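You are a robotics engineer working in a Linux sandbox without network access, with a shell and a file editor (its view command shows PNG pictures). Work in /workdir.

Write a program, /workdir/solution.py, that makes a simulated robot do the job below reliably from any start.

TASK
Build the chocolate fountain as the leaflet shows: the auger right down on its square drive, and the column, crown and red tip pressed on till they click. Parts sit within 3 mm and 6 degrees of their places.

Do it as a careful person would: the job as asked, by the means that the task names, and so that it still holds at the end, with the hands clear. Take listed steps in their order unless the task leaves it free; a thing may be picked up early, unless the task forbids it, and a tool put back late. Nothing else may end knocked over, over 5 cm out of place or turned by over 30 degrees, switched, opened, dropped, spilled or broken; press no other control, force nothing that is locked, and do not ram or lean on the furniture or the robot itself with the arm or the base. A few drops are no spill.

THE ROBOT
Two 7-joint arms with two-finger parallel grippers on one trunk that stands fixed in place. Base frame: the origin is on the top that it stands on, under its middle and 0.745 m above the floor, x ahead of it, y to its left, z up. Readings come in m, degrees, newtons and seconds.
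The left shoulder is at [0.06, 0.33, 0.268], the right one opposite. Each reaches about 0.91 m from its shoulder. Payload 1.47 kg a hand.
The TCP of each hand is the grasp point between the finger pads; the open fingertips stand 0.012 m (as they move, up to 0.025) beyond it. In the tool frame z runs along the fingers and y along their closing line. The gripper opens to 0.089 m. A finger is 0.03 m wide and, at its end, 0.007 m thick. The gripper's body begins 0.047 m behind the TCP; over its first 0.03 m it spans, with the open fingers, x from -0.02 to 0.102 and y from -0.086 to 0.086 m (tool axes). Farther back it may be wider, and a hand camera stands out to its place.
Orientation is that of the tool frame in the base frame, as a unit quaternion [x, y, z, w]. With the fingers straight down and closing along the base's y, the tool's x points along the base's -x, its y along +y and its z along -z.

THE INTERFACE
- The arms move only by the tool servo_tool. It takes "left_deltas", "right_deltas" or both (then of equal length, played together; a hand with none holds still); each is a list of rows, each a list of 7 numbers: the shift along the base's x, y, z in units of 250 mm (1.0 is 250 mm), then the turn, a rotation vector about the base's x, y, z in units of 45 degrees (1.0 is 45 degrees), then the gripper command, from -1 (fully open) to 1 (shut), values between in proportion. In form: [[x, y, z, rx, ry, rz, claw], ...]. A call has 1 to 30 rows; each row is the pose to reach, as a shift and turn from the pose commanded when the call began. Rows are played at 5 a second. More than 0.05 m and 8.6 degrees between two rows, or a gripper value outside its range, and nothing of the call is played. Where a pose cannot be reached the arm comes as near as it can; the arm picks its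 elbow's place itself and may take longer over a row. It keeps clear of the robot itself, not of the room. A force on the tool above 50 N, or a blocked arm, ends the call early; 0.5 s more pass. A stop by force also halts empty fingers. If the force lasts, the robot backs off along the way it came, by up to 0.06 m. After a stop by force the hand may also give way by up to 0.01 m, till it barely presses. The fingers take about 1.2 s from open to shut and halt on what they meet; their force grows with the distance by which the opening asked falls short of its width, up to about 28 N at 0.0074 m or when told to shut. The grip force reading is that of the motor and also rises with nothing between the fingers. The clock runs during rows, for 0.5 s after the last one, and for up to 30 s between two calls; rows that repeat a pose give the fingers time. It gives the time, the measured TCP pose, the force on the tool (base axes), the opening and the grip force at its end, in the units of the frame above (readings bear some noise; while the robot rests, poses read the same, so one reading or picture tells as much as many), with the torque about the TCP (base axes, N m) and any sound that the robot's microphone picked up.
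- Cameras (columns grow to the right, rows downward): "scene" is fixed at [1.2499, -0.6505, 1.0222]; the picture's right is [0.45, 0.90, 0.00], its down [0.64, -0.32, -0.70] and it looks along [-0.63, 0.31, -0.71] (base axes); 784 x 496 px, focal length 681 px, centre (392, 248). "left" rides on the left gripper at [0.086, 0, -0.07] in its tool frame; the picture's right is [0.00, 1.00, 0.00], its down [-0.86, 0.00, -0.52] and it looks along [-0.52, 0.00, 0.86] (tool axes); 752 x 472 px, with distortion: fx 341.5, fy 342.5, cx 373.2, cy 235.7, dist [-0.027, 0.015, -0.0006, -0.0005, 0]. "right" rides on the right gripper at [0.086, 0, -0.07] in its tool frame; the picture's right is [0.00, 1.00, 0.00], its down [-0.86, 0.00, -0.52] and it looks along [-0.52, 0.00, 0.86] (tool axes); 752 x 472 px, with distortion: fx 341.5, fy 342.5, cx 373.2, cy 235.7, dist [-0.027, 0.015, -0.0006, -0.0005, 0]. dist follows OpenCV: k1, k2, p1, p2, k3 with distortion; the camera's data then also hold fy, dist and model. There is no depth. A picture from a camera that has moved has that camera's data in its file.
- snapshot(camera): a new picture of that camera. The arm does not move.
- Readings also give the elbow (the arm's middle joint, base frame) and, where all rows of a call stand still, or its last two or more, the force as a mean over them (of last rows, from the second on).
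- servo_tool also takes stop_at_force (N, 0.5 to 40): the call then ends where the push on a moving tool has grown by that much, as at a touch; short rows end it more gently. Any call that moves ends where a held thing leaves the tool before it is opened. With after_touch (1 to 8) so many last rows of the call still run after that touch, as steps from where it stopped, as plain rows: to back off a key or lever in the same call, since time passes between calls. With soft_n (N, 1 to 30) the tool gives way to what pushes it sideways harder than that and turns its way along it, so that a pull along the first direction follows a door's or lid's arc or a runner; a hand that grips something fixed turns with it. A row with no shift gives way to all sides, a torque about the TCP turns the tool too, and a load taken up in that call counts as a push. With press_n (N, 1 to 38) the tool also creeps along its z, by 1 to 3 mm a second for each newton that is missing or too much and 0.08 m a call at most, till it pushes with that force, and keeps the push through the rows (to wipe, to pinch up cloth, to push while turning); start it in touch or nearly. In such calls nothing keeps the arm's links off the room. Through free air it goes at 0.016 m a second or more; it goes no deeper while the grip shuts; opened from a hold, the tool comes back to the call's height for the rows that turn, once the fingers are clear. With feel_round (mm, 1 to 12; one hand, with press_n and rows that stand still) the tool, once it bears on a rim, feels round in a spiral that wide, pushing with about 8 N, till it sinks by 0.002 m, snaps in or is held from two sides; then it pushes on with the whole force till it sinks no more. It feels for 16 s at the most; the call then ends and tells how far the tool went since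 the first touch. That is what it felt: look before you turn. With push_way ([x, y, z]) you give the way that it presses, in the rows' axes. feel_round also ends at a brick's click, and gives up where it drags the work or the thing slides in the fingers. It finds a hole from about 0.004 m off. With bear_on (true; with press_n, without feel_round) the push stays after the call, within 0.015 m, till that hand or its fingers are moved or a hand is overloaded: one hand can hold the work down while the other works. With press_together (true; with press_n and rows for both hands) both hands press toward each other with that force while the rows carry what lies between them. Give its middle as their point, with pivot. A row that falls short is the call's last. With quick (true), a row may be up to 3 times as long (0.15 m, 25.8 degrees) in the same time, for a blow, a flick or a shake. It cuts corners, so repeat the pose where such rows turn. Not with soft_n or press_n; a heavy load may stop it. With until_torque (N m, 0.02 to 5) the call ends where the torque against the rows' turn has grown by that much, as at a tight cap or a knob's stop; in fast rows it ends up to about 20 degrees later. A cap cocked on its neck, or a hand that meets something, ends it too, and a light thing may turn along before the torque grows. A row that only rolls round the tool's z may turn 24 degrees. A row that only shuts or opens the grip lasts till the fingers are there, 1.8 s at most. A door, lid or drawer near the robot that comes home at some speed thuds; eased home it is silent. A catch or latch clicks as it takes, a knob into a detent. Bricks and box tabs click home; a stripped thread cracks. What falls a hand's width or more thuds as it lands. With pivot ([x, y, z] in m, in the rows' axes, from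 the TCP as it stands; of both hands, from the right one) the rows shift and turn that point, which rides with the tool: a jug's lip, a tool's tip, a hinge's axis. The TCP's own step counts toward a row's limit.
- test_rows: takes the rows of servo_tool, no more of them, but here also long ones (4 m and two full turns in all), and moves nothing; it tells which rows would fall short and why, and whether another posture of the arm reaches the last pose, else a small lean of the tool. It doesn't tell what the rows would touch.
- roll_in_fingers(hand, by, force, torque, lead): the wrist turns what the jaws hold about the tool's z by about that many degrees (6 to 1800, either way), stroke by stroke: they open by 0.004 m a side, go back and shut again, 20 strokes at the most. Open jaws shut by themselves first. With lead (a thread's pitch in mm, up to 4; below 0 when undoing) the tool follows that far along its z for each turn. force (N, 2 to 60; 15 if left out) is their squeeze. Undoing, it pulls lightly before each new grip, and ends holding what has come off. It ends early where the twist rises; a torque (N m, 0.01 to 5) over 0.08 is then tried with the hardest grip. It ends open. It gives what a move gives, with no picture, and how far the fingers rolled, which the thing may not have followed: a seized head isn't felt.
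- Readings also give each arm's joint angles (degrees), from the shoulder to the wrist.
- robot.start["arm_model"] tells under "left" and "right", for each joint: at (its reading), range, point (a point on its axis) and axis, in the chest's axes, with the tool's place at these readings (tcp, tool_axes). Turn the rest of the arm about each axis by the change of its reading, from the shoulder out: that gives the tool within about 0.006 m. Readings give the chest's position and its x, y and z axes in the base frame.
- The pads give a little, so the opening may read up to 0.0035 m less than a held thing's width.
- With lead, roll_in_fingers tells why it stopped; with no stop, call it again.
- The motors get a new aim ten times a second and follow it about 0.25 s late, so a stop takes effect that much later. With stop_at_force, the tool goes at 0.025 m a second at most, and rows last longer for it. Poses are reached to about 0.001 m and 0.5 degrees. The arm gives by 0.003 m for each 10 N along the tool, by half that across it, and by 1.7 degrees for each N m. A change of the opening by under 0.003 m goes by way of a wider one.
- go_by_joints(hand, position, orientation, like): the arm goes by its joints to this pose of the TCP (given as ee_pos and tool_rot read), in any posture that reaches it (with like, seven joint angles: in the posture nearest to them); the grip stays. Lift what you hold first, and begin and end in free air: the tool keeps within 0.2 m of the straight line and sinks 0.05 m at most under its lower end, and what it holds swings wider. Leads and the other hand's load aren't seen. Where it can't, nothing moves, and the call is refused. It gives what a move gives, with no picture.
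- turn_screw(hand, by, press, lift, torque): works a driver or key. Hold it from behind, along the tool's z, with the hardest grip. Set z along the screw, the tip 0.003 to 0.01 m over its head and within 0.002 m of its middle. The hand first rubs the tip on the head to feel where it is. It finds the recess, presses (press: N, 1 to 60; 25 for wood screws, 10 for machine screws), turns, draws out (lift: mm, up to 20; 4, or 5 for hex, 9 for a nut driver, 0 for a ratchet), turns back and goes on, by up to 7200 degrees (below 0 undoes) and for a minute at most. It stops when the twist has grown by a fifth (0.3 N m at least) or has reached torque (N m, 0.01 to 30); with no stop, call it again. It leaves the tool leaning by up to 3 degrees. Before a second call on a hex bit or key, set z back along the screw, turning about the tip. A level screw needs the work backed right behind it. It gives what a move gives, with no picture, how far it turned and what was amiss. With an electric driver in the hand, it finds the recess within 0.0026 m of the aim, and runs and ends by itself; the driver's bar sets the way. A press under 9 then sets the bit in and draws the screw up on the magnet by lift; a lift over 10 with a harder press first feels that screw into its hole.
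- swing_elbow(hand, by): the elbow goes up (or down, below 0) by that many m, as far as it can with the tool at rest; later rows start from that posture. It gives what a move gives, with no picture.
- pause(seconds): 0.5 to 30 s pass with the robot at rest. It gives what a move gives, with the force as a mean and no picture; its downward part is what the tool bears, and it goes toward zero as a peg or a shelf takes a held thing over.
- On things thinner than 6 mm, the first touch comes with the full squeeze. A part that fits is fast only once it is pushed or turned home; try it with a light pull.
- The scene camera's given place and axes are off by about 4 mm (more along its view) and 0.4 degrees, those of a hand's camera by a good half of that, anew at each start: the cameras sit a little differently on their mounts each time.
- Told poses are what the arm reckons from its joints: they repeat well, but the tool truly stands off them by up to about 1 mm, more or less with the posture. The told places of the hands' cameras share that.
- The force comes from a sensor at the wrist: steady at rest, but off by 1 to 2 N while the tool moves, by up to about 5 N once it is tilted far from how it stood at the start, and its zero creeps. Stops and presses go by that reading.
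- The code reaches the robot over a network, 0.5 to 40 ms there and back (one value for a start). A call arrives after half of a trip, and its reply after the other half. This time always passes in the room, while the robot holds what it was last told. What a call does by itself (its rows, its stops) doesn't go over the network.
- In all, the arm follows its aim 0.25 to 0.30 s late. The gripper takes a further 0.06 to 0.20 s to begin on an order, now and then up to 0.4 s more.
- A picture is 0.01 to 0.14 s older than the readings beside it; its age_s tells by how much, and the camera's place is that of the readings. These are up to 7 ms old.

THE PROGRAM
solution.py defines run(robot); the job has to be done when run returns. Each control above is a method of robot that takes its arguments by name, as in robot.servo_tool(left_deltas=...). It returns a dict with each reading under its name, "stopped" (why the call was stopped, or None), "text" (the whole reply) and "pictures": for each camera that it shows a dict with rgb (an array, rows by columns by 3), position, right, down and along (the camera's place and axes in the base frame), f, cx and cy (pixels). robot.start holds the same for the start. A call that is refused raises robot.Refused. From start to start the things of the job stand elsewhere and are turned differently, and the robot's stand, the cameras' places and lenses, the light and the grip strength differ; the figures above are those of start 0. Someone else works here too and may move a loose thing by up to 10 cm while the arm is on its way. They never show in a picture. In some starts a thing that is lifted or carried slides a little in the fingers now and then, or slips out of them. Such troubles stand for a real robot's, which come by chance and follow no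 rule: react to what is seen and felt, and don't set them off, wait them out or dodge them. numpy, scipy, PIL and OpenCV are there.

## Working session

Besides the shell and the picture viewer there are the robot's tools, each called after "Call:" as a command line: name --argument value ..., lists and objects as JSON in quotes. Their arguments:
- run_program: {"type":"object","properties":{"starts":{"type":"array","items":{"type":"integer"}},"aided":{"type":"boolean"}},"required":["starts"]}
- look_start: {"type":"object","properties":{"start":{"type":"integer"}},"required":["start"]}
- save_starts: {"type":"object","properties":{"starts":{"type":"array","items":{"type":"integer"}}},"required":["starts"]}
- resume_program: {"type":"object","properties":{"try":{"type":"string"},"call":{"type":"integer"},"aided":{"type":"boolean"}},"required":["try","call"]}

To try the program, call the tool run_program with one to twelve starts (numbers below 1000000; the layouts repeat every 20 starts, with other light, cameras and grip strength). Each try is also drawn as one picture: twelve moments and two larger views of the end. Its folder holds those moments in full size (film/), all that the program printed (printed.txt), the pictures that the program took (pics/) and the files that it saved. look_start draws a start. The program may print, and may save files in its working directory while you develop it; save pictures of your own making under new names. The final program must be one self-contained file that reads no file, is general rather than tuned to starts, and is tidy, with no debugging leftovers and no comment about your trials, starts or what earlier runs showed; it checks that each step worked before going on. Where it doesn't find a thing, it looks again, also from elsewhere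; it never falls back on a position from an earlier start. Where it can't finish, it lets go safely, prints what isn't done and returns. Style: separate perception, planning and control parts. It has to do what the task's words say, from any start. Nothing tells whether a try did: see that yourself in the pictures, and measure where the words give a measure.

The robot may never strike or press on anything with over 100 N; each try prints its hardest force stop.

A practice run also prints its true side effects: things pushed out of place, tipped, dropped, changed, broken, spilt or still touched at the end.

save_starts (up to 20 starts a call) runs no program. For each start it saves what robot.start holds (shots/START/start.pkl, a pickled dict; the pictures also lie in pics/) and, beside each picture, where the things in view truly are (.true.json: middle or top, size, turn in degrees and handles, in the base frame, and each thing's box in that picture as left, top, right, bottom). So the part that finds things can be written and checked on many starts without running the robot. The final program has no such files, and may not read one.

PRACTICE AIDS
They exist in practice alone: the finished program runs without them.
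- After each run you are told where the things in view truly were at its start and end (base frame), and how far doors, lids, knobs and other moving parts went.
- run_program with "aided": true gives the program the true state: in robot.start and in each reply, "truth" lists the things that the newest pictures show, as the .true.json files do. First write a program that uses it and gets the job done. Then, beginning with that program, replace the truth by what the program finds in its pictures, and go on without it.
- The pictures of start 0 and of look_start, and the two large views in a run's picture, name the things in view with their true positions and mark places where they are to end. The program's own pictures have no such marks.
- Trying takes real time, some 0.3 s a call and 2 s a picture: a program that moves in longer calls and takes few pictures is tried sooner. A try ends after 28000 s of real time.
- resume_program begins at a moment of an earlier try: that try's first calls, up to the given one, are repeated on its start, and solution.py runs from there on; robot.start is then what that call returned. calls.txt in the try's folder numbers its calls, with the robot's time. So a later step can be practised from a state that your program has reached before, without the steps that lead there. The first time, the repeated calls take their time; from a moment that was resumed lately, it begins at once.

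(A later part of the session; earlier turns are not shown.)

```bash
cd /workdir; cat src/a_head.py; cat dev/hooks.py
```

```text
"""Builds the chocolate fountain with the right arm and its hand camera.

Every part is a solid of revolution of known section. Perception fits these sections to the edges in the
pictures, planning picks grips and ways that clear everything, and control moves the arm and feels each
part home. Lengths are in metres (sections in mm) and angles in degrees.
"""
from collections import Counter
from contextlib import suppress
from dataclasses import dataclass, field, replace
from functools import cached_property, lru_cache
from typing import NamedTuple

import cv2
import numpy as np
from scipy.ndimage import binary_fill_holes
from scipy.spatial.distance import cdist
from scipy.spatial.transform import Rotation

MM = 0.001
UP = np.array([0.0, 0.0, 1.0])


# ======================================================================================================
# Geometry and the things of the job
# ======================================================================================================

def unit(v):
    return v / np.maximum(np.linalg.norm(v, axis=-1, keepdims=True), 1e-12)


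def length(v):
    return float(np.linalg.norm(v))


def level(heading):
    """The level unit vector with this heading (or with each of many)."""
    return np.stack([np.cos(np.radians(heading)), np.sin(np.radians(heading)), 0.0 * heading], -1)


def heading_of(v):
    return np.degrees(np.arctan2(v[..., 1], v[..., 0]))


def angle_between(a, b):
    return float(np.degrees(np.arccos(np.clip(a @ b, -1, 1))))


def turn(rotation_vector):
    return Rotation.from_rotvec(rotation_vector).as_matrix()


def turn_onto(a, b):
    """The least rotation that takes direction a to direction b."""
    axis = np.cross(a, b)
    if length(axis) < 1e-9:
        axis = across(a)[0]
    return turn(unit(axis) * np.radians(angle_between(a, b)))


def across(axis):
    """Two unit vectors square to the axis (or to each of many axes) and to each other."""
    other = np.where(np.abs(axis[..., :1]) < 0.8, [1.0, 0.0, 0.0], [0.0, 1.0, 0.0])
    second = unit(np.cross(axis, other))
    return np.cross(second, axis), second


FINGERS_DOWN = np.diag([-1.0, 1.0, -1.0])


def attitude(heading, pitch, roll=0.0):
    """Tool axes: the camera looks along the heading, and the fingers lean that way by the pitch."""
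    return Rotation.from_euler('ZYX', [heading, -pitch, roll], degrees=True).as_matrix() @ FINGERS_DOWN


def attitude_angles(axes):
    return Rotation.from_matrix(axes @ FINGERS_DOWN).as_euler('ZYX', degrees=True) * [1, -1, 1]


@dataclass(frozen=True)
class Pose:
    """A place and axes (as columns) of the tool."""
    at: np.ndarray
    axes: np.ndarray

    def shifted(self, by):
        return Pose(self.at + by, self.axes)

    def turned(self, rotation, about):
        return Pose(about + rotation @ (self.at - about), rotation @ self.axes)

    def outward(self, points):
        return self.at + points @ self.axes.T

    def inward(self, points):
        return (points - self.at) @ self.axes


class Shape:
    """A solid of revolution.

    section: (radius, height) corners, up the outside and in over the top.
    creases: the corners that show as edges even within the outline; top: the corners that always show from above.
    proof: the least support by the pictures at which such a thing is taken to be there.
    """

    def __init__(self, name, colour, section, creases, top, proof=0.4):
        self.name, self.colour, self.proof = name, colour, proof
        self.section = np.array(section, float) * MM
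        self.creases = creases
        self.top = self.section[list(top)]
        self.radius, self.height = self.section.max(0)
        self.sides = np.roll(self.section, -1, 0) - self.section
        self.normals = unit(self.sides)[:, ::-1] * [1, -1]
        self.foot_radius = self.section[self.section[:, 1] < 2 * MM, 0].max()
        self.topples_at = np.degrees(np.arctan2(self.foot_radius, self.height / 2))


def tier(name, rim, bend, creases=(2, 4, 5, 6)):
    section = [(15.4, 0), (rim - 1.5, 0), (rim, 0.8), bend, (21, 13.8), (21, 26), (15.4, 26)]
    return Shape(name, 'steel', section, creases, top=(2, 5, 6))


BASE = Shape('base', 'steel', [(0, 0), (72, 0), (72, 50), (91, 80), (91.1, 83), (85.1, 83), (59, 53.7), (0, 53.7)],
             creases=(4, 5, 6), top=(4, 5))
COLUMN = Shape('column', 'steel', [(13.2, 0), (15, 0), (15, 160.3), (13.9, 162), (13.4, 162)], creases=(0, 1, 4), top=(2, 4))
AUGER = Shape('auger', 'white', [(0, 0), (9.7, 0), (9.7, 13.8), (6, 13.8), (6, 168), (4, 168), (4, 177), (3.1, 178),
                                 (0, 178)], creases=(1, 4, 7), top=(7,), proof=0.27)
SPACER = Shape('spacer', 'brown', [(16.6, 0), (21, 0), (21, 18), (16.3, 18), (15.5, 17), (15.5, 1)],
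               creases=(0, 1, 2, 3), top=(2, 3))
LARGE_TIER = tier('large tier', 60, (44, 8.6))
MEDIUM_TIER = tier('medium tier', 48, (38, 9))
SMALL_TIER = tier('small tier', 36, (31, 10), creases=(2, 3, 4, 5, 6))
CROWN = Shape('crown', 'copper', [(15.3, 0), (20, 0), (20, 9), (28, 15.2), (28, 18), (12.6, 10.5), (12.6, 8), (15.3, 8)],
              creases=(1, 3, 4, 5), top=(4, 5))
TIP = Shape('red tip', 'red', [(4.3, 0), (9, 0), (9, 14), (6, 18.8), (0, 20), (0, 10), (4.3, 10)],
            creases=(0, 1, 3), top=(1, 2, 3))
CUP = Shape('cup', 'steel', [(13, 0), (17, 0), (17, 45), (13, 45)], creases=(1, 2, 3), top=(2, 3), proof=0.3)
PEG = Shape('peg', 'steel', [(0, 0), (11.6, 0), (11.6, 22.6), (9.2, 25), (0, 25)], creases=(1, 3), top=(1, 2, 3))

# The helix round the auger's shaft.
FLIGHT_RADIUS, FLIGHT_PITCH, FLIGHT_HEIGHTS = 11.5 * MM, 24.4 * MM, (18 * MM, 140 * MM)


@dataclass(frozen=True, eq=False)
class Thing:
    """A shape somewhere: the middle of its foot, its axis, and how well the pictures bear that out."""
    shape: Shape
    foot: np.ndarray
    axis: np.ndarray = field(default_factory=UP.copy)
    support: float = 0.0

    def point(self, height):
        return self.foot + height * self.axis

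    @property
    def middle(self):
        return self.point(self.shape.height / 2)

    @property
    def tilt(self):
        return angle_between(self.axis, UP)

    def upturned(self):
        return replace(self, foot=self.point(self.shape.height), axis=-self.axis)

    def shifted(self, by):
        return replace(self, foot=self.foot + by)

    def turned(self, rotation, about):
        return replace(self, foot=about + rotation @ (self.foot - about), axis=rotation @ self.axis)

    def inward(self, pose):
        return replace(self, foot=pose.inward(self.foot), axis=self.axis @ pose.axes)

    def outward(self, pose):
        return replace(self, foot=pose.outward(self.foot), axis=pose.axes @ self.axis)


def along_outline(corners, spacing):
    """Points round a closed outline."""
    corners = np.array(corners, float)
    return np.vstack([np.linspace(a, b, int(length(b - a) / spacing) + 1, endpoint=False)
                      for a, b in zip(corners, np.roll(corners, -1, 0))])


def skin_points(thing, spacing=12 * MM, round_about=16):
    """Points on a thing's outside."""
    angles, (r, z) = np.linspace(0, 2 * np.pi, round_about, endpoint=False), along_outline(thing.shape.section, spacing).T
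    local = np.dstack([np.outer(np.cos(angles), r), np.outer(np.sin(angles), r), np.tile(z, (round_about, 1))])
    return thing.foot + local.reshape(-1, 3) @ np.array([*across(thing.axis), thing.axis])


FAR = 0.10


@lru_cache(maxsize=None)
def distance_table(shape):
    """Distances from the shape (below 0 within) by radius and height, in half millimetres. The auger's flight counts."""
    section = np.array([(0, 0), (11.5, 0), (11.5, 147), (6, 147), (6, 178), (0, 178)]) * MM if shape is AUGER \
        else shape.section
    solid = np.zeros(np.int32((section.max(0) + [FAR, 2 * FAR]) * 2000), np.uint8)
    cv2.fillPoly(solid, [np.int32(np.round((section + [0, FAR]) * 2000))[:, ::-1]], 1)
    return (cv2.distanceTransform(1 - solid, cv2.DIST_L2, 5) - cv2.distanceTransform(solid, cv2.DIST_L2, 5)) / 2000


def distance_from(things, points):
    """From each point to the nearest of the things, up to FAR."""
    nearest, box = np.full(points.shape[:-1], FAR), (points.reshape(-1, 3).min(0), points.reshape(-1, 3).max(0))
    for thing in things:
        if length(thing.middle - thing.middle.clip(*box)) < np.hypot(thing.shape.radius, thing.shape.height / 2) + FAR:
            table, local = distance_table(thing.shape), points - thing.foot
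            z = local @ thing.axis
            r = np.sqrt(np.maximum(np.einsum('...i,...i', local, local) - z ** 2, 0))
            nearest = np.minimum(nearest, table[np.minimum(r * 2000 + 0.5, table.shape[0] - 1).astype(int),
                                                np.clip((z + FAR) * 2000 + 0.5, 0, table.shape[1] - 1).astype(int)])
    return nearest


OPEN = 0.0887
CAMERA = np.array([0.086, 0.0, -0.07])


def fingertip(opening):
    """How far the fingertips stand beyond the TCP at this opening."""
    return np.sqrt(0.055 ** 2 - (opening / 2 - 0.0089) ** 2) - 0.030


def finger_links(opening):
    """Each finger's pad and linkage, as the corners of convex bodies in the tool's frame."""
    inner, end = opening / 2, fingertip(opening)
    pad = [(inner, end), (inner + 0.007, end), (inner + 0.016, end - 0.045), (inner, end - 0.045)]
    linkage = [(inner + 0.004, end - 0.035), (inner + 0.019, end - 0.040), (inner + 0.034, end - 0.064),
               (0.055, -0.085), (0.005, -0.085), (0.005, -0.062)]
    return [np.array([(x, side * y, z) for y, z in outline for x in (-half, half)])
            for outline, half in ((pad, 0.015), (linkage, 0.018)) for side in (-1, 1)]



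# ---------------------------------------------------------------- dev hooks (not in the final file)
import time as _time, pickle as _pickle, traceback as _tb, sys as _sys
np.set_printoptions(precision=1, suppress=True, linewidth=250)
_L = open('log.txt', 'w'); _S = dict(t=0, n=0, calls=0, truth=None, w0=_time.time(), job=None)
_NM = {'white auger': AUGER, 'brown spacer': SPACER, 'large fountain tier': LARGE_TIER, 'medium fountain tier': MEDIUM_TIER, 'small fountain tier': SMALL_TIER,
       'fountain column': COLUMN, 'copper crown': CROWN, 'red auger tip': TIP, 'chocolate fountain base': BASE}
def _log(*a):
    print('%5.1f #%d' % (_S['t'], _S['calls']), *a, file=_L, flush=True)
def _th(t):
    if t is None: return 'None'
    s = '%s@%s t%.1f s%.2f' % (t.shape.name, t.foot * 1e3, t.tilt, t.support)
    tr = [x for x in (_S['truth'] or []) if _NM.get(x['name']) is t.shape]
    if tr:
        x = min(tr, key=lambda x: length(t.middle - x['centre'])); s += ' err%s tt%d' % ((t.middle - x['centre']) * 1e3, x['tilt'])
    return s
def _caller(k=2):
    f = _sys._getframe(k); out = []
    while f and len(out) < 3:
        if not f.f_code.co_name.startswith(('_', '<')) and f.f_code.co_name not in ('play', 'act', 'build', 'run'): out.append(f.f_code.co_name)
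        f = f.f_back
    return '<'.join(out)
_note = Arm.note
def _n(self, r):
    _note(self, r)
    if r is self.robot.start: return
    _S['t'] = r['time_s']; _S['calls'] += 1; j = _S['job']
    h = ' foot%s' % (j.held.outward(self.pose).foot * 1e3) if j and j.held else ''
    _log(_caller(), self.pose.at * 1e3, attitude_angles(self.pose.axes), 'F', self.force, 'w%.1f' % (self.opening * 1e3), 'q', self.joints.astype(int).tolist() if 'travel' in _caller() or 'follow' in _caller() else '', h,
         (r['stopped'] or '')[:70], ('HEARD ' + str(r['heard'])) if r.get('heard') else '')
Arm.note = _n
def _look(self):
    r = self.robot.snapshot(camera='right'); _S['calls'] += 1; _S['truth'] = r.get('truth'); _S['n'] += 1
    if 'survey' in _caller(): _S.setdefault('all', {}).update({(x['name'], *np.round(x['centre'], 2)): x for x in r.get('truth') or []}); _S['truth'] = list(_S['all'].values())
    p = r['pictures']['right']; self.arm.listen(r)
    if r.get('heard'): _log('HEARD in snapshot', r['heard'])
    _pickle.dump(dict(pic={k: v for k, v in p.items() if k != 'rgb'}, at=self.arm.pose.at, axes=self.arm.pose.axes, w=float(self.arm.opening), mount=self.mount.error, truth=r.get('truth'),
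                      jpg=cv2.imencode('.png', p['rgb'])[1], who=_caller(),
                      held=self.held and (self.held.shape.name, self.held.foot, self.held.axis), done=self.world.done,
                      things=[(t.shape.name, t.foot, t.axis) for t in self.world.things]), open('v%03d.pkl' % _S['n'], 'wb'))
    _log('LOOK', _S['n'], _caller())
    return View(p, self.arm.pose, float(self.arm.opening), self.mount)
Job.look = _look
_locate = locate
def locate(belief, views, *a, **k):
    r = _locate(belief, views, *a, **k)
    if len(views) == 1 or 'on_fountain' in _caller(): _log('   locate', _caller(), _th(r), 'moved', (r.middle - belief.thing.middle) * 1e3, '%.1fdeg' % angle_between(r.axis, belief.thing.axis))
    return r
_ff = find_fountain
def find_fountain(*a):
    r = _ff(*a); _log('   fountain', _th(a[0][0].shifted(r[0])), 's%.2f' % r[1]); return r
_fh = find_in_hand
def find_in_hand(held, view, others):
    r = _fh(held, view, others); a, b = held.outward(view.tool), r.outward(view.tool)
    _log('   inhand', _th(b), 'moved', (b.middle - a.middle) * 1e3, '%.1fdeg' % angle_between(a.axis, b.axis)); return r
_fl = find_fallen
def find_fallen(shape, views, world):
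    r = _fl(shape, views, world); _log('   fallen', shape.name, _th(r)); return r
_fo = find_on_fountain
def find_on_fountain(seated, views, others, proof):
    r = _fo(seated, views, others, proof); _log('   on fountain', seated.shape.name, r); return r
_sv = Job.survey
def _survey(self):
    _sv(self); _log('SURVEY mount', self.mount.error[:3] * 1e3, np.degrees(self.mount.error[3:]) * 10, 'done', self.world.done)
    _S['truth'] = list(_S.pop('all', {}).values())
    for t in [self.world.base, *self.world.loose, *self.world.fixed]: _log('   ', _th(t))
Job.survey = _survey
_hv = Job.hover
def _hover(self, ways):
    w = _hv(self, ways); _log('HOVER', _caller(), 'k', [x is w for x in ways].index(True), 'merit %.2f slack %.1f' % (w.merit, w.slack * 1e3)); return w
Job.hover = _hover
_si = Setback.__init__
def _sinit(self, *a): _si(self, *a); _log('SETBACK', *a)
Setback.__init__ = _sinit
_ji = Job.__init__
def _jinit(self, robot): _S['job'] = self; _ji(self, robot)
Job.__init__ = _jinit
_run = run
def run(robot):
    try: _run(robot)
    except Exception: _log(_tb.format_exc()); print(_tb.format_exc()[-700:])
    print('t', _S['t'], 'wall %d' % (_time.time() - _S['w0']), 'looks', _S['n'])
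import os as _os, re as _re
_START = int((_re.findall(r'start(\d+)', _os.getcwd()) or [0])[-1]); _R = np.random.default_rng(_START); _S['drop'] = False
_play = Arm.play
def _pl(self, poses, **o):
    if _S['drop'] and len(poses) > 3:
        _S['drop'] = False; j = _S['job']; poses = subdivide([self.pose, *poses], 0.047, 8.3)[1:]
        k = int(_R.integers(1, len(poses))) if j.held.shape is not COLUMN else max(len(poses) // 2, 3)
        if k > 24: _play(self, poses[:k - 20]); poses = poses[k - 20:]; k = 20
        poses = poses[:k + 4]; wide = 1 - 2 * (HOLDS[j.held.shape].width + 8 * MM) / OPEN
        rows = [[*((p.at - self.pose.at) / 0.25), *(Rotation.from_matrix(p.axes @ self.pose.axes.T).as_rotvec(degrees=True) / 45), wide if i >= k - 2 else 1] for i, p in enumerate(poses)]
        _log('FORCED DROP', j.held.shape.name, 'near', j.held.outward(poses[min(k, len(poses) - 1)]).foot * 1e3)
        self.note(self.robot.servo_tool(right_deltas=np.array(rows).tolist())); _play(self, [self.pose] * 4); self.set_opening(0)
        return False
    return _play(self, poses, **o)
Arm.play = _pl
def _collect(self):
    self.survey()
    while self.world.done < (0, 1, 3, 5)[_START % 4]: self.act()
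    for shape in (AUGER, COLUMN, TIP, CROWN, SPACER, SPACER, SPACER, SMALL_TIER, MEDIUM_TIER, LARGE_TIER):
        try:
            for _ in range(2):
                th = [t for t in self.world.loose if t.shape is shape]
                if th and not self.held: self.take(th[0], any_grips(self.world, th[0]))
            if not self.held: continue
            top = max(t.foot[2] + t.shape.height for t in self.world.fountain) + 0.014
            ways = placings(self.world, self.held, Thing(shape, np.r_[self.world.base.foot[:2], top]), 0.001, close_by=self.world.fountain)
            _S['drop'] = True; self.hover(ways)
        except Setback:
            _S['drop'] = False
            if self.held: self.let_go()
            if th: self.world = self.world.without(th[0])
            self.come_out()
    _log('COLLECTED')
    for poses in ROUNDS_OF_LOOKS: [self.look() for pose in poses if self.travel(pose, OPEN)]
if 1000 <= _START < 2000: Job.build = _collect
if 2000 <= _START < 3000:
    _K = (_START // 20) % 10; _po = Job.put_on; _S['armed'] = True; _act = Job.act
    def _put_on(self, ways):
        if self.world.done == _K and _S['armed']: _S['armed'] = False; _S['drop'] = True
        _po(self, ways)
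    def _a(self):
        if self.world.done > _K: raise Unfinished('TEST OVER')
        _act(self)
    Job.put_on = _put_on; Job.act = _a
if 3000 <= _START < 4000:
    _K = (_START // 20) % 10; _po = Job.put_on; _S['armed'] = True; _act = Job.act
    def _put_on(self, ways):
        if self.world.done == _K and _S['armed']:
            _S['armed'] = False; self.hover(ways); r = self.held.shape.radius
            self.arm.move(self.arm.pose.shifted(level(_R.uniform(0, 360)) * _R.uniform(0.004, 0.016 if r < 0.02 else 0.03) + UP * _R.uniform(0, 0.025)))
            _log('FORCED DROP', self.held.shape.name, 'near', self.held.outward(self.arm.pose).foot * 1e3)
            self.arm.set_opening(HOLDS[self.held.shape].width + 8 * MM); _play(self.arm, [self.arm.pose] * 4); self.arm.set_opening(0); self.check_grip()
        _po(self, ways)
    def _a(self):
        if self.world.done > _K: raise Unfinished('TEST OVER')
        _act(self)
    Job.put_on = _put_on; Job.act = _a
```

```bash
cd /workdir; cat src/c_planning.py
```

```text
# ======================================================================================================
# Planning
# ======================================================================================================

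@dataclass(frozen=True)
class Hold:
    """How a kind of part is gripped.

    width: between the fingers; band: the heights between which the part is that wide; gap: what the fingers open
    beyond that; height: of the pads' lowest corner over the foot; pitches: leans of the hand with which the part can
    be put on the fountain, the best first.
    """
    width: float
    band: tuple
    gap: float
    height: float
    pitches: tuple


RING_PITCHES = (42, 45)
HOLDS = {COLUMN: Hold(30 * MM, (60 * MM, 158 * MM), 20 * MM, 138 * MM, (10, 0, 18, -10)),
         AUGER: Hold(12 * MM, (149 * MM, 168 * MM), 26 * MM, 149 * MM, (10, 0, 20, 30)),
         SPACER: Hold(42 * MM, (0, 18 * MM), 20 * MM, 4 * MM, RING_PITCHES),
         LARGE_TIER: Hold(42 * MM, (14 * MM, 26 * MM), 20 * MM, 16 * MM, RING_PITCHES),
         MEDIUM_TIER: Hold(42 * MM, (14 * MM, 26 * MM), 20 * MM, 16 * MM, RING_PITCHES),
         SMALL_TIER: Hold(42 * MM, (14 * MM, 26 * MM), 20 * MM, 16 * MM, RING_PITCHES),
         CROWN: Hold(56 * MM, (15 * MM, 18 * MM), 20 * MM, 6 * MM, (0, 15, -15, 30)),
         TIP: Hold(18 * MM, (0, 14 * MM), 20 * MM, 6.5 * MM, (0, 15, -15, 30))}
LET_GO = 10 * MM
ANY_PITCH = (0, 15, -15, 30, -30, 42, -42, 52, -52, 62)


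@dataclass(frozen=True)
class Step:
    """A step of the leaflet: the part, and how high above the bowl's foot its own foot sits and first meets."""
    shape: Shape
    seat: float
    entry: float
    clicks: bool = False


STEPS = [Step(COLUMN, 54 * MM, 74 * MM, clicks=True), Step(AUGER, 54 * MM, 216 * MM),
         Step(SPACER, 74 * MM, 216 * MM), Step(LARGE_TIER, 92 * MM, 216 * MM),
         Step(SPACER, 118 * MM, 216 * MM), Step(MEDIUM_TIER, 136 * MM, 216 * MM),
         Step(SPACER, 162 * MM, 216 * MM), Step(SMALL_TIER, 180 * MM, 216 * MM),
         Step(CROWN, 208 * MM, 216 * MM, clicks=True), Step(TIP, 222 * MM, 232 * MM, clicks=True)]


def latches(done):
    """How many parts have clicked once so many steps are done."""
    return sum(step.clicks for step in STEPS[:done])


SHOULDER = np.array([0.06, -0.33, 0.268])
HOME = Pose(np.array([0.33, -0.36, 0.38]), attitude(100, 0))
HIGH_UP = np.array([0.46, -0.36, 0.46])
TURNING_PLACES = [(0.36, -0.36), (0.36, -0.15), (0.62, -0.40)]
PARKED = np.array([0.27, 0.26, 0.42])
POSTS = [(SHOULDER[:2], 0.075, 0.2), ((0.05, 0.0), 0.06, 0.9), (PARKED[:2], 0.14, 0.9)]


def posture(poses, swerve=0.0):
    """For each pose: the joint angles, elbow and wrist of the arm with its elbow up, and how much reach is left.

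    With a swerve of 1 the elbow lies in the plane of the tool instead, where it tends to go at full stretch.
    """
    upper, fore, upper_bend, fore_bend = 0.2977, 0.3512, np.radians(10.16), np.radians(12.75)
    at, axes = np.array([pose.at for pose in poses]), np.array([pose.axes for pose in poses])
    x, z = axes[..., 0], axes[..., 2]
    forearm = unit((at - SHOULDER) * [1, 1, 0])

    def square_to(a, b):
        return unit(a - b * (a * b).sum(-1, keepdims=True))

    def signed(a, b, about):
        return np.degrees(np.arctan2((np.cross(a, b) * about).sum(1), (a * b).sum(1)))

    for _ in range(8):
        offset = square_to(forearm, z)
        wrist = at - 0.247 * z - 0.076 * offset
        line, span = unit(wrist - SHOULDER), np.linalg.norm(wrist - SHOULDER, axis=1, keepdims=True)
        bulge = unit((1 - swerve) * square_to(UP, line) - swerve * square_to(z, line))
        at_shoulder, at_wrist = (np.arccos(np.clip((a * a + span ** 2 - b * b) / (2 * a * span), -1, 1))
                                 for a, b in ((upper, fore), (fore, upper)))
        forearm = line * np.cos(at_wrist + fore_bend) - bulge * np.sin(at_wrist + fore_bend)
    elbow = SHOULDER + upper * (line * np.cos(at_shoulder) + bulge * np.sin(at_shoulder))
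    lift = np.degrees(np.arccos(line[:, 2:]) - at_shoulder - upper_bend)
    joints = np.c_[heading_of(line), lift, 0 * lift, np.degrees(at_shoulder + at_wrist + upper_bend + fore_bend),
                   signed(np.cross(bulge, line), np.cross(forearm, z), forearm),
                   np.degrees(np.arccos((forearm * z).sum(1).clip(-1, 1))), signed(offset, x, z)]
    return joints, elbow, wrist, np.minimum(0.643 - span[:, 0], np.linalg.norm((wrist - SHOULDER)[:, :2], axis=1) - 0.10)


def leeways(poses, roll=None):
    """For each pose: how far the arm is from each of its limits, in degrees (3 mm of reach count as one).

    Given the last joint's present angle, the poses count as a way that the arm goes in one piece.
    """
    low, high = np.array([-150, -105, -175, 0, -150, 15, -162]), np.array([120, 105, 175, 175, 150, 160, 162])
    joints, _, _, reach = posture(poses)
    if roll is not None:
        joints[:, 6] = np.unwrap(np.r_[roll, joints[:, 6]], period=360)[1:]
    return np.c_[np.minimum(joints - low, high - joints), reach / (3 * MM)]


@lru_cache(maxsize=None)
def hand_points(opening, spacing):
    """Points on the fingers, the gripper's body and the camera, in the tool's frame."""
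    bodies = [(corners[::2], corners[1] - corners[0]) for corners in finger_links(opening)]
    for outline, half in (([(-20, -47), (20, -47), (32, -80), (35, -125), (-35, -125), (-32, -80)], 50),
                          ([(-32, -80), (-56, -80), (-56, -117), (-32, -117)], 18),
                          ([(76, -76), (96, -64), (106, -83), (86, -95), (35, -120), (35, -100)], 45)):
        bodies.append(([(x * MM, -half * MM, z * MM) for x, z in outline], np.array([0, 2 * half * MM, 0])))
    return np.vstack([along_outline(outline, spacing) + share * depth for outline, depth in bodies
                      for share in np.linspace(0, 1, int(length(depth) / spacing) + 2)])


@dataclass(frozen=True)
class World:
    """What is known of the table: the bowl, how many steps are done, what else stands about, and what was not there."""
    board: Board = Board((0, 0), 0, (0, 0))
    leaflet: Leaflet = Leaflet((9, 9), 0)
    base: Thing = None
    done: int = 0
    loose: tuple = ()
    fixed: tuple = ()
    missed: tuple = ()

    def seated(self, step):
        return Thing(step.shape, self.base.point(step.seat), self.base.axis)

    @cached_property
    def fountain(self):
        return [self.base, *map(self.seated, STEPS[:self.done])] if self.base else []

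    @property
    def things(self):
        return [*self.fountain, *self.loose, *self.fixed]

    def without(self, thing):
        return replace(self, loose=tuple(other for other in self.loose if other is not thing))

    def with_loose(self, thing):
        return replace(self, loose=(*self.loose, thing))

    def distance(self, points, things):
        """From each point to the nearest of these things, the leaflet and the robot's own parts, up to FAR."""
        nearest = self.leaflet.beyond(points)
        for centre, radius, height in POSTS:
            beside = np.linalg.norm(points[..., :2] - centre, axis=-1) - radius
            nearest = np.minimum(nearest, np.maximum(beside, points[..., 2] - height))
        return np.minimum(nearest, distance_from(things, points))

    def arm_room(self, poses):
        """For each pose: the arm's least distance from all things."""
        _, elbow, wrist, reach = posture(poses)
        neck, top = (np.array([pose.at - back * pose.axes[:, 2] for pose in poses]) for back in (0.15, 0.26))
        _, other_elbow, other_wrist, _ = posture(poses, np.interp(reach, [0.02, 0.10], [1, 0])[:, None])
        centres = np.concatenate([np.linspace(a, b, n, axis=1) for a, b, n in
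                                  ((neck, top, 5), (top, wrist, 3), (wrist, elbow, 12), (other_wrist, other_elbow, 12))], 1)
        radii = np.r_[np.full(5, 0.045), np.full(3, 0.055), np.tile(np.linspace(0.06, 0.07, 12), 2)]
        return (np.minimum(self.distance(centres, self.things), self.board.above(centres)) - radii).min(1)


def carried(points, poses):
    return np.array([pose.outward(points) for pose in poses])


def subdivide(poses, step, angle):
    """The poses, with more put between them so that no step or turn is greater than this."""
    fine = [poses[0]]
    for a, b in zip(poses, poses[1:]):
        swing = Rotation.from_matrix(b.axes @ a.axes.T).as_rotvec()
        count = int(max(length(b.at - a.at) / step, np.degrees(length(swing)) / angle) - 1e-6) + 1
        fine += [Pose(a.at + (b.at - a.at) * k / count, turn(swing * k / count) @ a.axes) for k in range(1, count + 1)]
    return fine


@dataclass(frozen=True)
class Approach:
    """A pose at a thing, the pose from which the hand goes straight there, and the fingers' opening.

    slack: the least room on that way beyond the usual margins; merit: from 0 to 2, where there is plenty.
    """
    pose: Pose
    hover: Pose
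    opening: float
    slack: float
    merit: float


def approach(world, pose, hover, opening, close_by):
    """Judges the way from hover to pose, on which the hand may pass the things close_by narrowly."""
    poses = subdivide([hover, pose], 0.02, 8)
    comfort, room = leeways(poses).min(), world.arm_room(poses).min()
    points = carried(hand_points(round(opening, 3), 9 * MM), poses)
    clear = world.distance(points, [thing for thing in world.things if thing not in close_by]).min()
    narrow = min(distance_from(close_by, points).min(), world.board.above(points).min())
    slack = min(comfort * 2 * MM, room - 8 * MM, clear - 3.5 * MM, 2 * (narrow - 1.4 * MM))
    merit = min(clear / 0.02, 1) + 0.6 * min(comfort / 25, 1) + 0.4 * min(room / 0.025, 1)
    return Approach(pose, hover, opening, slack, merit)


def best_first(ways, least_slack=0.0):
    return sorted((way for way in ways if way.slack >= least_slack), key=lambda way: -way.merit)


def grip_pose(thing, heading, pitch):
    """The tool's pose for gripping the thing as usual; the angles count as if the thing stood upright."""
    hold, axes, side = HOLDS[thing.shape], attitude(heading, pitch), 1 if pitch >= 0 else -1
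    corner = UP * hold.height - side * level(heading) * 15 * MM * max(1 - abs(pitch) / 50, 0.16)
    upright = Pose(thing.foot + corner - axes @ [side * 15 * MM, 0, fingertip(hold.width)], axes)
    return upright.turned(turn_onto(UP, thing.axis), thing.foot)


HEADINGS = np.arange(0, 360, 15)


def grips(world, thing, pitches):
    """The ways to grip a loose thing with these pitches, from above or along the fingers, the best first."""
    hold, found = HOLDS[thing.shape], []
    for rank, pitch in enumerate(pitches if thing.tilt < FALLEN else ()):
        poses = [grip_pose(thing, heading, pitch) for heading in HEADINGS]
        for pose, comfort, room in zip(poses, leeways(poses).min(1), world.arm_room(poses)):
            for cost, gap, way in ((0, hold.gap, UP), (0.2, hold.gap / 2, UP), (0.3, hold.gap / 2, -pose.axes[:, 2])):
                if comfort < 0 or room < 0:
                    break
                grip = approach(world, pose, pose.shifted(0.06 * way), hold.width + gap, [thing])
                found.append(replace(grip, merit=grip.merit - cost - 0.08 * rank))
                if grip.slack > 6 * MM:
                    break
        found = best_first(found)
        if found and found[0].merit > 1.7:
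            break
    return found


def judge_odd_grips(world, thing, values):
    """Tool places and axes for rows of (lean x, lean y, side, skew, height, aside, depth), and marks for them.

    The fingers lean so, close across the thing's axis but for the skew, and meet it at that height with that
    spot of the pads. The mark counts the room, the length of contact, and how well the thing could be stood up.
    """
    shape, hold, end = thing.shape, HOLDS[thing.shape], fingertip(HOLDS[thing.shape].width)
    z = unit(np.c_[values[:, :2], -np.ones(len(values))])
    y = unit(np.cross(z, thing.axis)) * np.sign(values[:, 2:3])
    y = unit(y + values[:, 3:4] * np.cross(z, y))
    axes = np.stack([np.cross(y, z), y, z], 2)
    at = thing.point(values[:, 4:5]) - values[:, 5:6] * axes[..., 0] - (end - values[:, 6:7]) * z
    band = (thing.point(np.arange(*hold.band, 0.5 * MM)[:, None]) - at[:, None]) @ axes
    contact = 0.5 * MM * ((np.abs(band[..., 0]) < 13.5 * MM) & (np.abs(band[..., 2] - end + 0.02) < 18.5 * MM)).sum(1)
    firmness = np.minimum(contact / min(9 * MM, np.ptp(hold.band)), 1)
    closed = at[:, None] + np.vstack(finger_links(hold.width)) @ axes.transpose(0, 2, 1)
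    drop = (3 * MM - ((closed - thing.foot) @ thing.axis).min(1)).clip(0)
    pitch = np.degrees(np.arctan2(-axes[..., 0] @ thing.axis, -z @ thing.axis))
    lean = np.maximum(pitch - 47, -66 - pitch).clip(0)
    risk = drop / (15 * MM) + lean / max(shape.topples_at, 30) + 0.2 * (pitch > max(hold.pitches) + 8)
    marks = np.where(firmness > 0.2, firmness - risk - 4 * np.abs(values[:, 4] - shape.height / 2), -np.inf)
    poses = [Pose(*pair) for pair in zip(at, axes)]
    slack = np.minimum(leeways(poses).min(1) * 2 * MM, 2 * (world.board.above(closed).min(1) - 1.4 * MM))
    likely = np.argsort(-marks - slack.clip(max=0) / (5 * MM))[:1000]
    marks[np.isin(np.arange(len(marks)), likely, invert=True)] = -np.inf
    opening, others = round(hold.width + hold.gap / 2, 3), world.without(thing).things
    closing = np.vstack([hand_points(width, 4 * MM) for width in (opening, hold.width)])
    for some in np.array_split(likely, 5):
        chosen = [poses[k] for k in some]
        points = carried(hand_points(opening, 12 * MM), chosen)
        clear, room = world.distance(points, others).min(1), world.arm_room(chosen)
        narrow = np.minimum(distance_from([thing], points), world.board.above(points)).min(1)
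        at_tips = distance_from(others, carried(closing[closing[:, 2] > 0], chosen)).min(1)
        slack[some] = np.min([slack[some], room - 8 * MM, clear - 3.5 * MM, 2 * (np.minimum(narrow, at_tips) - 1.4 * MM)], 0)
    return at, axes, marks + np.interp(slack / MM, [-100, -2, 0.5, 5], [-100, -0.6, 0, 0.5])


def odd_grips(world, thing):
    """Ways to grip a thing that has fallen or is hemmed in, the best first: many random ones climb to their best."""
    hold, random, found = HOLDS[thing.shape], np.random.default_rng(0), []
    low, high = np.transpose([(-2, 2), (-2, 2), (-1, 1), (-0.12, 0.12), hold.band, (-13 * MM, 13 * MM), (2 * MM, 25 * MM)])
    for way_up in (thing, thing.upturned()) if thing.shape is SPACER else (thing,):
        here = world.without(thing).with_loose(way_up)
        values = random.uniform(low, high, (12000, 7))
        values[:, :2] *= random.random((len(values), 1)) ** 0.7
        for step in (0.1, 0.07, 0.05, 0.03, 0.02, 0.02):
            best = values[peaks(judge_odd_grips(here, way_up, values)[2], values[:, :3] * [1, 1, 0.2], 0.15, 24)]
            values = best[:, None] + random.normal(size=(len(best), 25, 7)) * np.linspace(0, step, 25)[:, None] * (high - low)
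            values = values.reshape(-1, 7).clip(low, high)
        at, axes, marks = judge_odd_grips(here, way_up, values)
        for k in peaks(marks, values[:, :3] * [1, 1, 0.2], 0.15, 12):
            pose = Pose(at[k], axes[k])
            ways = [approach(here, pose, pose.shifted(0.06 * way), hold.width + gap, [way_up])
                    for gap, way in ((hold.gap, UP), (hold.gap / 2, UP), (hold.gap / 2, -pose.axes[:, 2]))]
            way = max(ways, key=lambda way: min(way.slack, 3 * MM))
            found.append(replace(way, merit=marks[k] + 0.1 * way.merit - 1))
    return best_first(found, least_slack=-4.5 * MM)


def any_grips(world, thing):
    return grips(world, thing, ANY_PITCH) or odd_grips(world, thing)


def pitch_of(held):
    """The hand's pitch at which the held thing stands upright."""
    return np.degrees(np.arctan2(-held.axis[0], -held.axis[2]))


def bring(held, goal, axes):
    """The tool's pose, as near these axes as may be, that brings a held thing (in the tool's frame) to the goal."""
    axes = turn_onto(axes @ held.axis, goal.axis) @ axes
    return Pose(goal.foot - axes @ held.foot, axes)


def placings(world, held, goal, rise, headings=HEADINGS, close_by=()):
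    """The ways to lower a held thing to the goal from this much higher and to let go there, the best first."""
    poses = [bring(held, goal, attitude(heading, pitch_of(held))) for heading in headings]
    return best_first(approach(world, pose, pose.shifted(rise * UP), HOLDS[held.shape].width + LET_GO, close_by)
                      for pose, comfort in zip(poses, leeways(poses).min(1)) if comfort >= 0)


def nudges(shape, axes):
    """Shifts with which to try one after another if a held part meets an edge, mostly along the pads."""
    sideways, step = unit(axes[:, 1] * [1, 1, 0]), {TIP: 1, AUGER: 4}.get(shape, 1.5) * MM
    steps = np.array([(0, 0), (0, 0), (-1, 0), (1, 0), (0, 1), (0, -1), (-2, 0), (2, 0)])
    return step * steps @ [np.cross(sideways, UP), sideways]


def release_height(world, held):
    """How high above the bowl's foot the held part is let go: at its seat, unless the fingers can't go so low."""
    step = STEPS[world.done]
    if step.shape is not AUGER:
        return step.seat
    pads = np.vstack(finger_links(HOLDS[AUGER].width)[:2])
    return max(step.seat, step.entry + 3 * MM - ((pads - held.foot) @ held.axis).min())


def fittings(world, held, headings=HEADINGS):
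    """The ways to put the held part on the fountain, from just above all that stands there."""
    steepest = 100 if held.shape is AUGER else max(HOLDS[held.shape].pitches) + 8
    if held.shape is not STEPS[world.done].shape or pitch_of(held) > steepest:
        return []
    top = max(thing.foot[2] + thing.shape.height for thing in world.fountain)
    goal = Thing(held.shape, world.base.point(release_height(world, held)), world.base.axis)
    return placings(world, held, goal, top + 14 * MM - goal.foot[2], headings, world.fountain[1:])


def touches(world, opening, height):
    """The ways to bring upright fingertips down to this height on the fountain's axis."""
    poses = [Pose(world.base.point(height + fingertip(opening)), attitude(heading, 0)) for heading in HEADINGS]
    judged = [approach(world, pose.shifted(0.012 * UP), pose.shifted(0.03 * UP), opening, world.fountain) for pose in poses]
    return best_first(replace(way, pose=pose) for way, pose in zip(judged, poses))


def world_at(world, thing):
    """The world as it will be when this loose part's turn comes, at the latest."""
    turn_of = {step.shape: number for number, step in enumerate(STEPS)}
    later = [other for other in world.loose if turn_of[other.shape] > turn_of[thing.shape]]
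    return replace(world, done=max(turn_of[thing.shape], world.done), loose=(thing, *later))


def barred_later(world):
    """A loose part that is easier to grip now than it will be with the column in the way, and its grips."""
    for thing in world.loose:
        if thing.shape not in (COLUMN, AUGER):
            later = max((grip.merit for grip in grips(world_at(world, thing), thing, ANY_PITCH)), default=0)
            options = any_grips(world, thing) if later < 1 else []
            if options and options[0].merit > later + 0.2:
                return thing, options
    return None, []


def next_pick(world):
    """The loose part for the next step and its grips. Failing good ones for putting it on, any will do to move it."""
    shape = STEPS[world.done].shape
    parts = [thing for thing in world.loose if thing.shape is shape]
    offers = [(thing, grips(world, thing, HOLDS[shape].pitches), 0.5) for thing in parts]
    if not any(options and options[0].merit > 1 for _, options, _ in offers):
        offers += [(thing, grips(world, thing, ANY_PITCH), 0) for thing in parts]
    if not any(options for _, options, _ in offers):
        offers += [(thing, odd_grips(world, thing), 0) for thing in parts]
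    return max((offer for offer in offers if offer[1]), key=lambda offer: offer[1][0].merit + offer[2],
               default=(None, []))[:2]


def as_let_go(held):
    """Where the held part will stand, in the tool's frame, if it is let go as upright and as low as the hand allows."""
    shape, skin, hand = held.shape, skin_points(held), hand_points(HOLDS[held.shape].width, 9 * MM)
    offers = []
    for lean in np.arange(0, 180, 2):
        up = turn([0, -np.copysign(np.radians(lean), pitch_of(held)), 0]) @ held.axis
        lowest = (skin @ up).min()
        floor = min(lowest, (hand @ up).min() - 3 * MM, -0.26 * up[2] - 0.07)
        risk = min(lean / shape.topples_at, 1.5) + (lowest - floor) / (15 * MM)
        offers.append((risk, Thing(shape, held.middle - up * (held.middle @ up - floor), up)))
    return min(offers, key=lambda offer: offer[0])[1]


def free_spots(world, held, near):
    """Ways to stand the held part on the board where it can be gripped well when its turn comes, the best first."""
    shape, places = held.shape, ground_grid(*WORKSPACE, 0.025).reshape(-1, 3) + UP * Board.HEIGHT
    if shape is AUGER:
        return [way for cup in world.fixed if cup.shape is CUP
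                for way in placings(world, held, Thing(AUGER, cup.foot), CUP.height + 12 * MM)]
    places = places[world.board.beyond(places)[0] < -shape.foot_radius - 0.012]
    gap = np.min([np.linalg.norm((places - thing.middle)[:, :2], axis=1) - thing.shape.radius
                  for thing in world.things], 0) - shape.radius
    marks = np.where(gap > 0.008, gap.clip(0, 0.05) - 0.04 * np.linalg.norm(places - near, axis=1), -np.inf)
    found = []
    for k in peaks(marks, places, 0.03, 40):
        thing = Thing(shape, places[k])
        ways = placings(world, held, thing, 0.04)[:3]
        again = grips(world_at(world, thing), thing, HOLDS[shape].pitches) if ways else []
        found += [replace(way, merit=way.merit + (again[0].merit if again else -1)) for way in ways]
        if any(way.merit > 3.5 for way in found):
            break
    return best_first(found)


def glide(stances, step=0.02, angle=8):
    """Poses along (x, y, z, heading, pitch, roll) waypoints, no more than this step and angle apart."""
    fine = [stances[0]]
    for a, b in zip(stances, stances[1:]):
        count = int(np.ceil(max(length(b[:3] - a[:3]) / step, length(b[3:] - a[3:]) / angle) - 0.01))
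        fine += list(np.linspace(a, b, count + 1)[1:])
    fine = np.array(fine)
    axes = Rotation.from_euler('ZYX', fine[:, 3:] * [1, -1, 1], degrees=True).as_matrix() @ FINGERS_DOWN
    return [Pose(stance[:3], frame) for stance, frame in zip(fine, axes)]


def passable(world, poses, roll, points, margin):
    """Whether the arm can go along the poses with these points clear by the margin; near the ends less will do.

    Wrist and elbow have to stay well bent on the way, since a nearly straight joint may flip over.
    """
    leeway = leeways(poses, roll)
    needed = np.min([leeway[0], leeway[-1], [0, 0, 0, 0, 0, 14, 0, 4]], 0) - [3, 3, 3, 3, 3, 3, 3, 1]
    if (leeway < needed).any() or leeway[-1].min() < -3:
        return False
    swept = carried(points, poses)
    clear = np.minimum(world.distance(swept, world.things), world.board.above(swept)).min(1)
    gone = np.r_[0, np.cumsum(np.linalg.norm(np.diff(swept, axis=0), axis=2).max(1))]
    for needed, values in ((margin, clear), (0.6 * margin, world.arm_room(poses))):
        near_ends = np.minimum(values[0] + 0.1 * (gone - 0.06).clip(0), values[-1] + 0.1 * (gone[-1] - gone - 0.06).clip(0))
        if (values < np.minimum(needed, near_ends - 3 * MM)).any():
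            return False
    return True


def effort(stances):
    """About how many rows the way along these waypoints takes."""
    steps = np.diff(stances, axis=0)
    return (np.maximum(np.linalg.norm(steps[:, :3], axis=1) / 0.02, np.linalg.norm(steps[:, 3:], axis=1) / 7) + 2).sum()


def route(world, start, goal, roll, points, margin):
    """Poses along a short clear way to the goal: a plain one, or else one with its corners moved. None if there is none."""
    a, b = (np.r_[pose.at, attitude_angles(pose.axes)] for pose in (start, goal))
    swing, low = (b[3] - a[3] + 180) % 360 - 180, max(a[2], b[2])
    options = []
    for turning in (swing, swing - np.copysign(360, swing)):
        b = np.r_[b[:3], a[3] + turning, b[4:]]
        for z in np.arange(low, max(low, 0.42) + 0.04, 0.04):
            up, down = (np.r_[end[:2], z, end[3:]] for end in (a, b))
            options += [[a, up, down, b], [a, (up + b) / 2 + np.r_[0, 0, z - b[2], 0, 0, 0] / 2, b]]
            for place in TURNING_PLACES:
                first, second = (np.r_[place, z, end[3:]] for end in (a, b))
                options += [[a, up, (first + second) / 2, down, b], [a, up, first, second, down, b],
                            [a, first, second, b]]
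    options, random = sorted(options, key=effort), np.random.default_rng(0)
    options += [[a, *(stances[1:-1] + random.normal(size=(len(stances) - 2, 6)) * [0.05, 0.05, 0.01, 20, 10, 0]), stances[-1]]
                for stances in options for _ in range(2)]
    for stances in options:
        if passable(world, glide(stances), roll, points, margin):
            return [pose for p, q in zip(stances, stances[1:]) if length(p - q) > 1e-4 for pose in glide([p, q], 0.04)]
    return None


def legs(world, poses):
    """A way, cut into short legs where the stretched arm passes something narrowly."""
    tight = np.flatnonzero((world.arm_room(poses) < 0.045) & (posture(poses)[3] < 0.08))
    cuts = sorted({0, *(tight // 3 * 3), len(poses)})
    return [poses[a:b] for a, b in zip(cuts, cuts[1:])]


def camera_at(place, heading, pitch):
    axes = attitude(heading, pitch)
    return Pose(np.array(place) - axes @ CAMERA, axes)


ROUNDS_OF_LOOKS = [
    [camera_at((0.64, -0.13, 0.40), 180, -12), camera_at((0.70, -0.42, 0.38), 100, -8),
     camera_at((0.50, -0.43, 0.33), 90, 22), camera_at((0.26, -0.36, 0.40), 70, 0),
     camera_at((0.36, -0.12, 0.40), 100, -28)],
    [camera_at((0.36, -0.16, 0.39), 200, -20), camera_at((0.42, -0.14, 0.36), 270, -10),
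     camera_at((0.68, -0.14, 0.36), 270, -10), camera_at((0.62, -0.30, 0.38), 45, 5),
     camera_at((0.42, -0.34, 0.38), 150, -15)]]
```

```bash
cd /workdir; for r in runs/039_start601 runs/040_start601 runs/041_start601 runs/042_start601 runs/043_start601 runs/044_start601; do echo $r; cat $r/printed.txt | cut -c1-400; tail -2 $r/calls.txt; done; tail -20 solution.py; ls runs | grep -n 031; grep -n "LOOK" runs/031_start3181/log.txt | tail -30
```

```text
runs/039_start601
393.0 [ 591.3 -259.7  256.1] [135.3  15.1   0. ] [-0.5  0.2 -0.7] [-0.04, -0.05, -0.01] 0.0557 HEARD None None
216 391.0 s servo_tool
217 393.0 s servo_tool
runs/040_start601
395.2 [ 591.3 -259.5  248.5] [135.3  15.3   0.1] [-0.7  0.1 -0.8] [0.04, -0.06, -0.02] 0.0557 HEARD snap stopped in row 7 (right hand): the force on the tool changed by as much as was asked; the commanded pose now lies on the row's line, as far along as the tool got
217 393.0 s servo_tool
218 395.2 s servo_tool
runs/041_start601
194.6 [ 590.4 -262.6  128.6] [104.8  41.6   0.1] [-0.5  1.4 -1.6] [0.17, -0.06, -0.11] 0.0421 HEARD None stopped in row 23 (right hand): the force on the tool changed by as much as was asked; the commanded pose now lies on the row's line, as far along as the tool got
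98 188.9 s servo_tool
99 194.6 s servo_tool
runs/042_start601
266.7 [ 583.9 -264.4  255.4] [60.1 42.1 -0.1] [-1.4 -0.6 -1.5] [0.25, -0.2, -0.07] 0.0421 HEARD None stopped in row 5 (right hand): the force on the tool changed by as much as was asked; the commanded pose now lies on the row's line, as far along as the tool got
139 265.0 s servo_tool
140 266.7 s servo_tool
runs/043_start601
268.0 [ 583.8 -263.8  252.1] [59.6 42.  -0. ] [-0.4  0.5 -0.1] [0.32, -0.21, -0.03] 0.0421 HEARD None None
140 266.7 s servo_tool
141 268.0 s servo_tool
runs/044_start601
269.5 [ 583.9 -265.   239.5] [59.4 41.8  0. ] [-0.6 -1.3 -1.2] [0.25, -0.19, -0.05] 0.0421 HEARD pop stopped in row 4 (right hand): the force on the tool changed by as much as was asked; the commanded pose now lies on the row's line, as far along as the tool got
141 268.0 s servo_tool
142 269.5 s servo_tool
            except (Setback, self.robot.Refused) as reason:
                print(f'While withdrawing: {reason}.')


def run(robot):
    park_left_arm(robot)
    job = Job(robot)
    try:
        job.build()
    except (Unfinished, robot.Refused) as reason:
        left = ', '.join(step.shape.name for step in STEPS[job.world.done:])
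        print(f'Not finished: {reason}. Still to be put on: {left or "nothing"}.')
    else:
        print('The fountain is built.')
    job.withdraw()

def run(robot):
    np.set_printoptions(precision=1, suppress=True)
    r = robot.start; arm = Arm(robot, 'right')
    print(r['time_s'], arm.pose.at * 1e3, attitude_angles(arm.pose.axes), arm.force, r['right_torque'], arm.opening, 'HEARD', r.get('heard'), r.get('stopped'))
145:031_start3181
146:031_start3187
147:031_start3193
148:031_start400
149:031_start410
150:031_start411
151:031_start412
152:031_start413
153:031_start414
154:031_start415
155:031_start416
156:031_start417
244:322.3 #171 LOOK 32 sight<take
248:326.5 #174 LOOK 33 sight<take
255:334.1 #179 LOOK 34 line_up<put_on
264:343.5 #185 LOOK 35 put_on
273:351.6 #191 LOOK 36 sight<take
277:355.9 #194 LOOK 37 sight<take
284:364.0 #199 LOOK 38 line_up<put_on
293:372.7 #205 LOOK 39 put_on
299:378.8 #208 LOOK 40 sight<take
303:383.1 #211 LOOK 41 sight<take
312:395.0 #218 LOOK 42 survey<start_afresh
316:399.7 #222 LOOK 43 survey<start_afresh
318:402.1 #224 LOOK 44 survey<start_afresh
322:406.1 #228 LOOK 45 survey<start_afresh
324:408.5 #230 LOOK 46 survey<start_afresh
333:415.6 #232 LOOK 47 sight<take
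337:419.9 #235 LOOK 48 sight<take
344:427.8 #240 LOOK 49 line_up<put_on
355:436.8 #248 LOOK 50 put_on
364:445.3 #254 LOOK 51 sight<take
368:449.5 #257 LOOK 52 sight<take
383:466.4 #268 LOOK 53 survey<start_afresh
388:471.3 #273 LOOK 54 survey<start_afresh
390:473.7 #275 LOOK 55 survey<start_afresh
394:477.8 #279 LOOK 56 survey<start_afresh
396:480.2 #281 LOOK 57 survey<start_afresh
408:498.7 #284 LOOK 58 sight<take
413:503.8 #287 LOOK 59 sight<take
421:509.8 #292 LOOK 60 line_up<put_on
436:521.3 #303 LOOK 61 put_on
```

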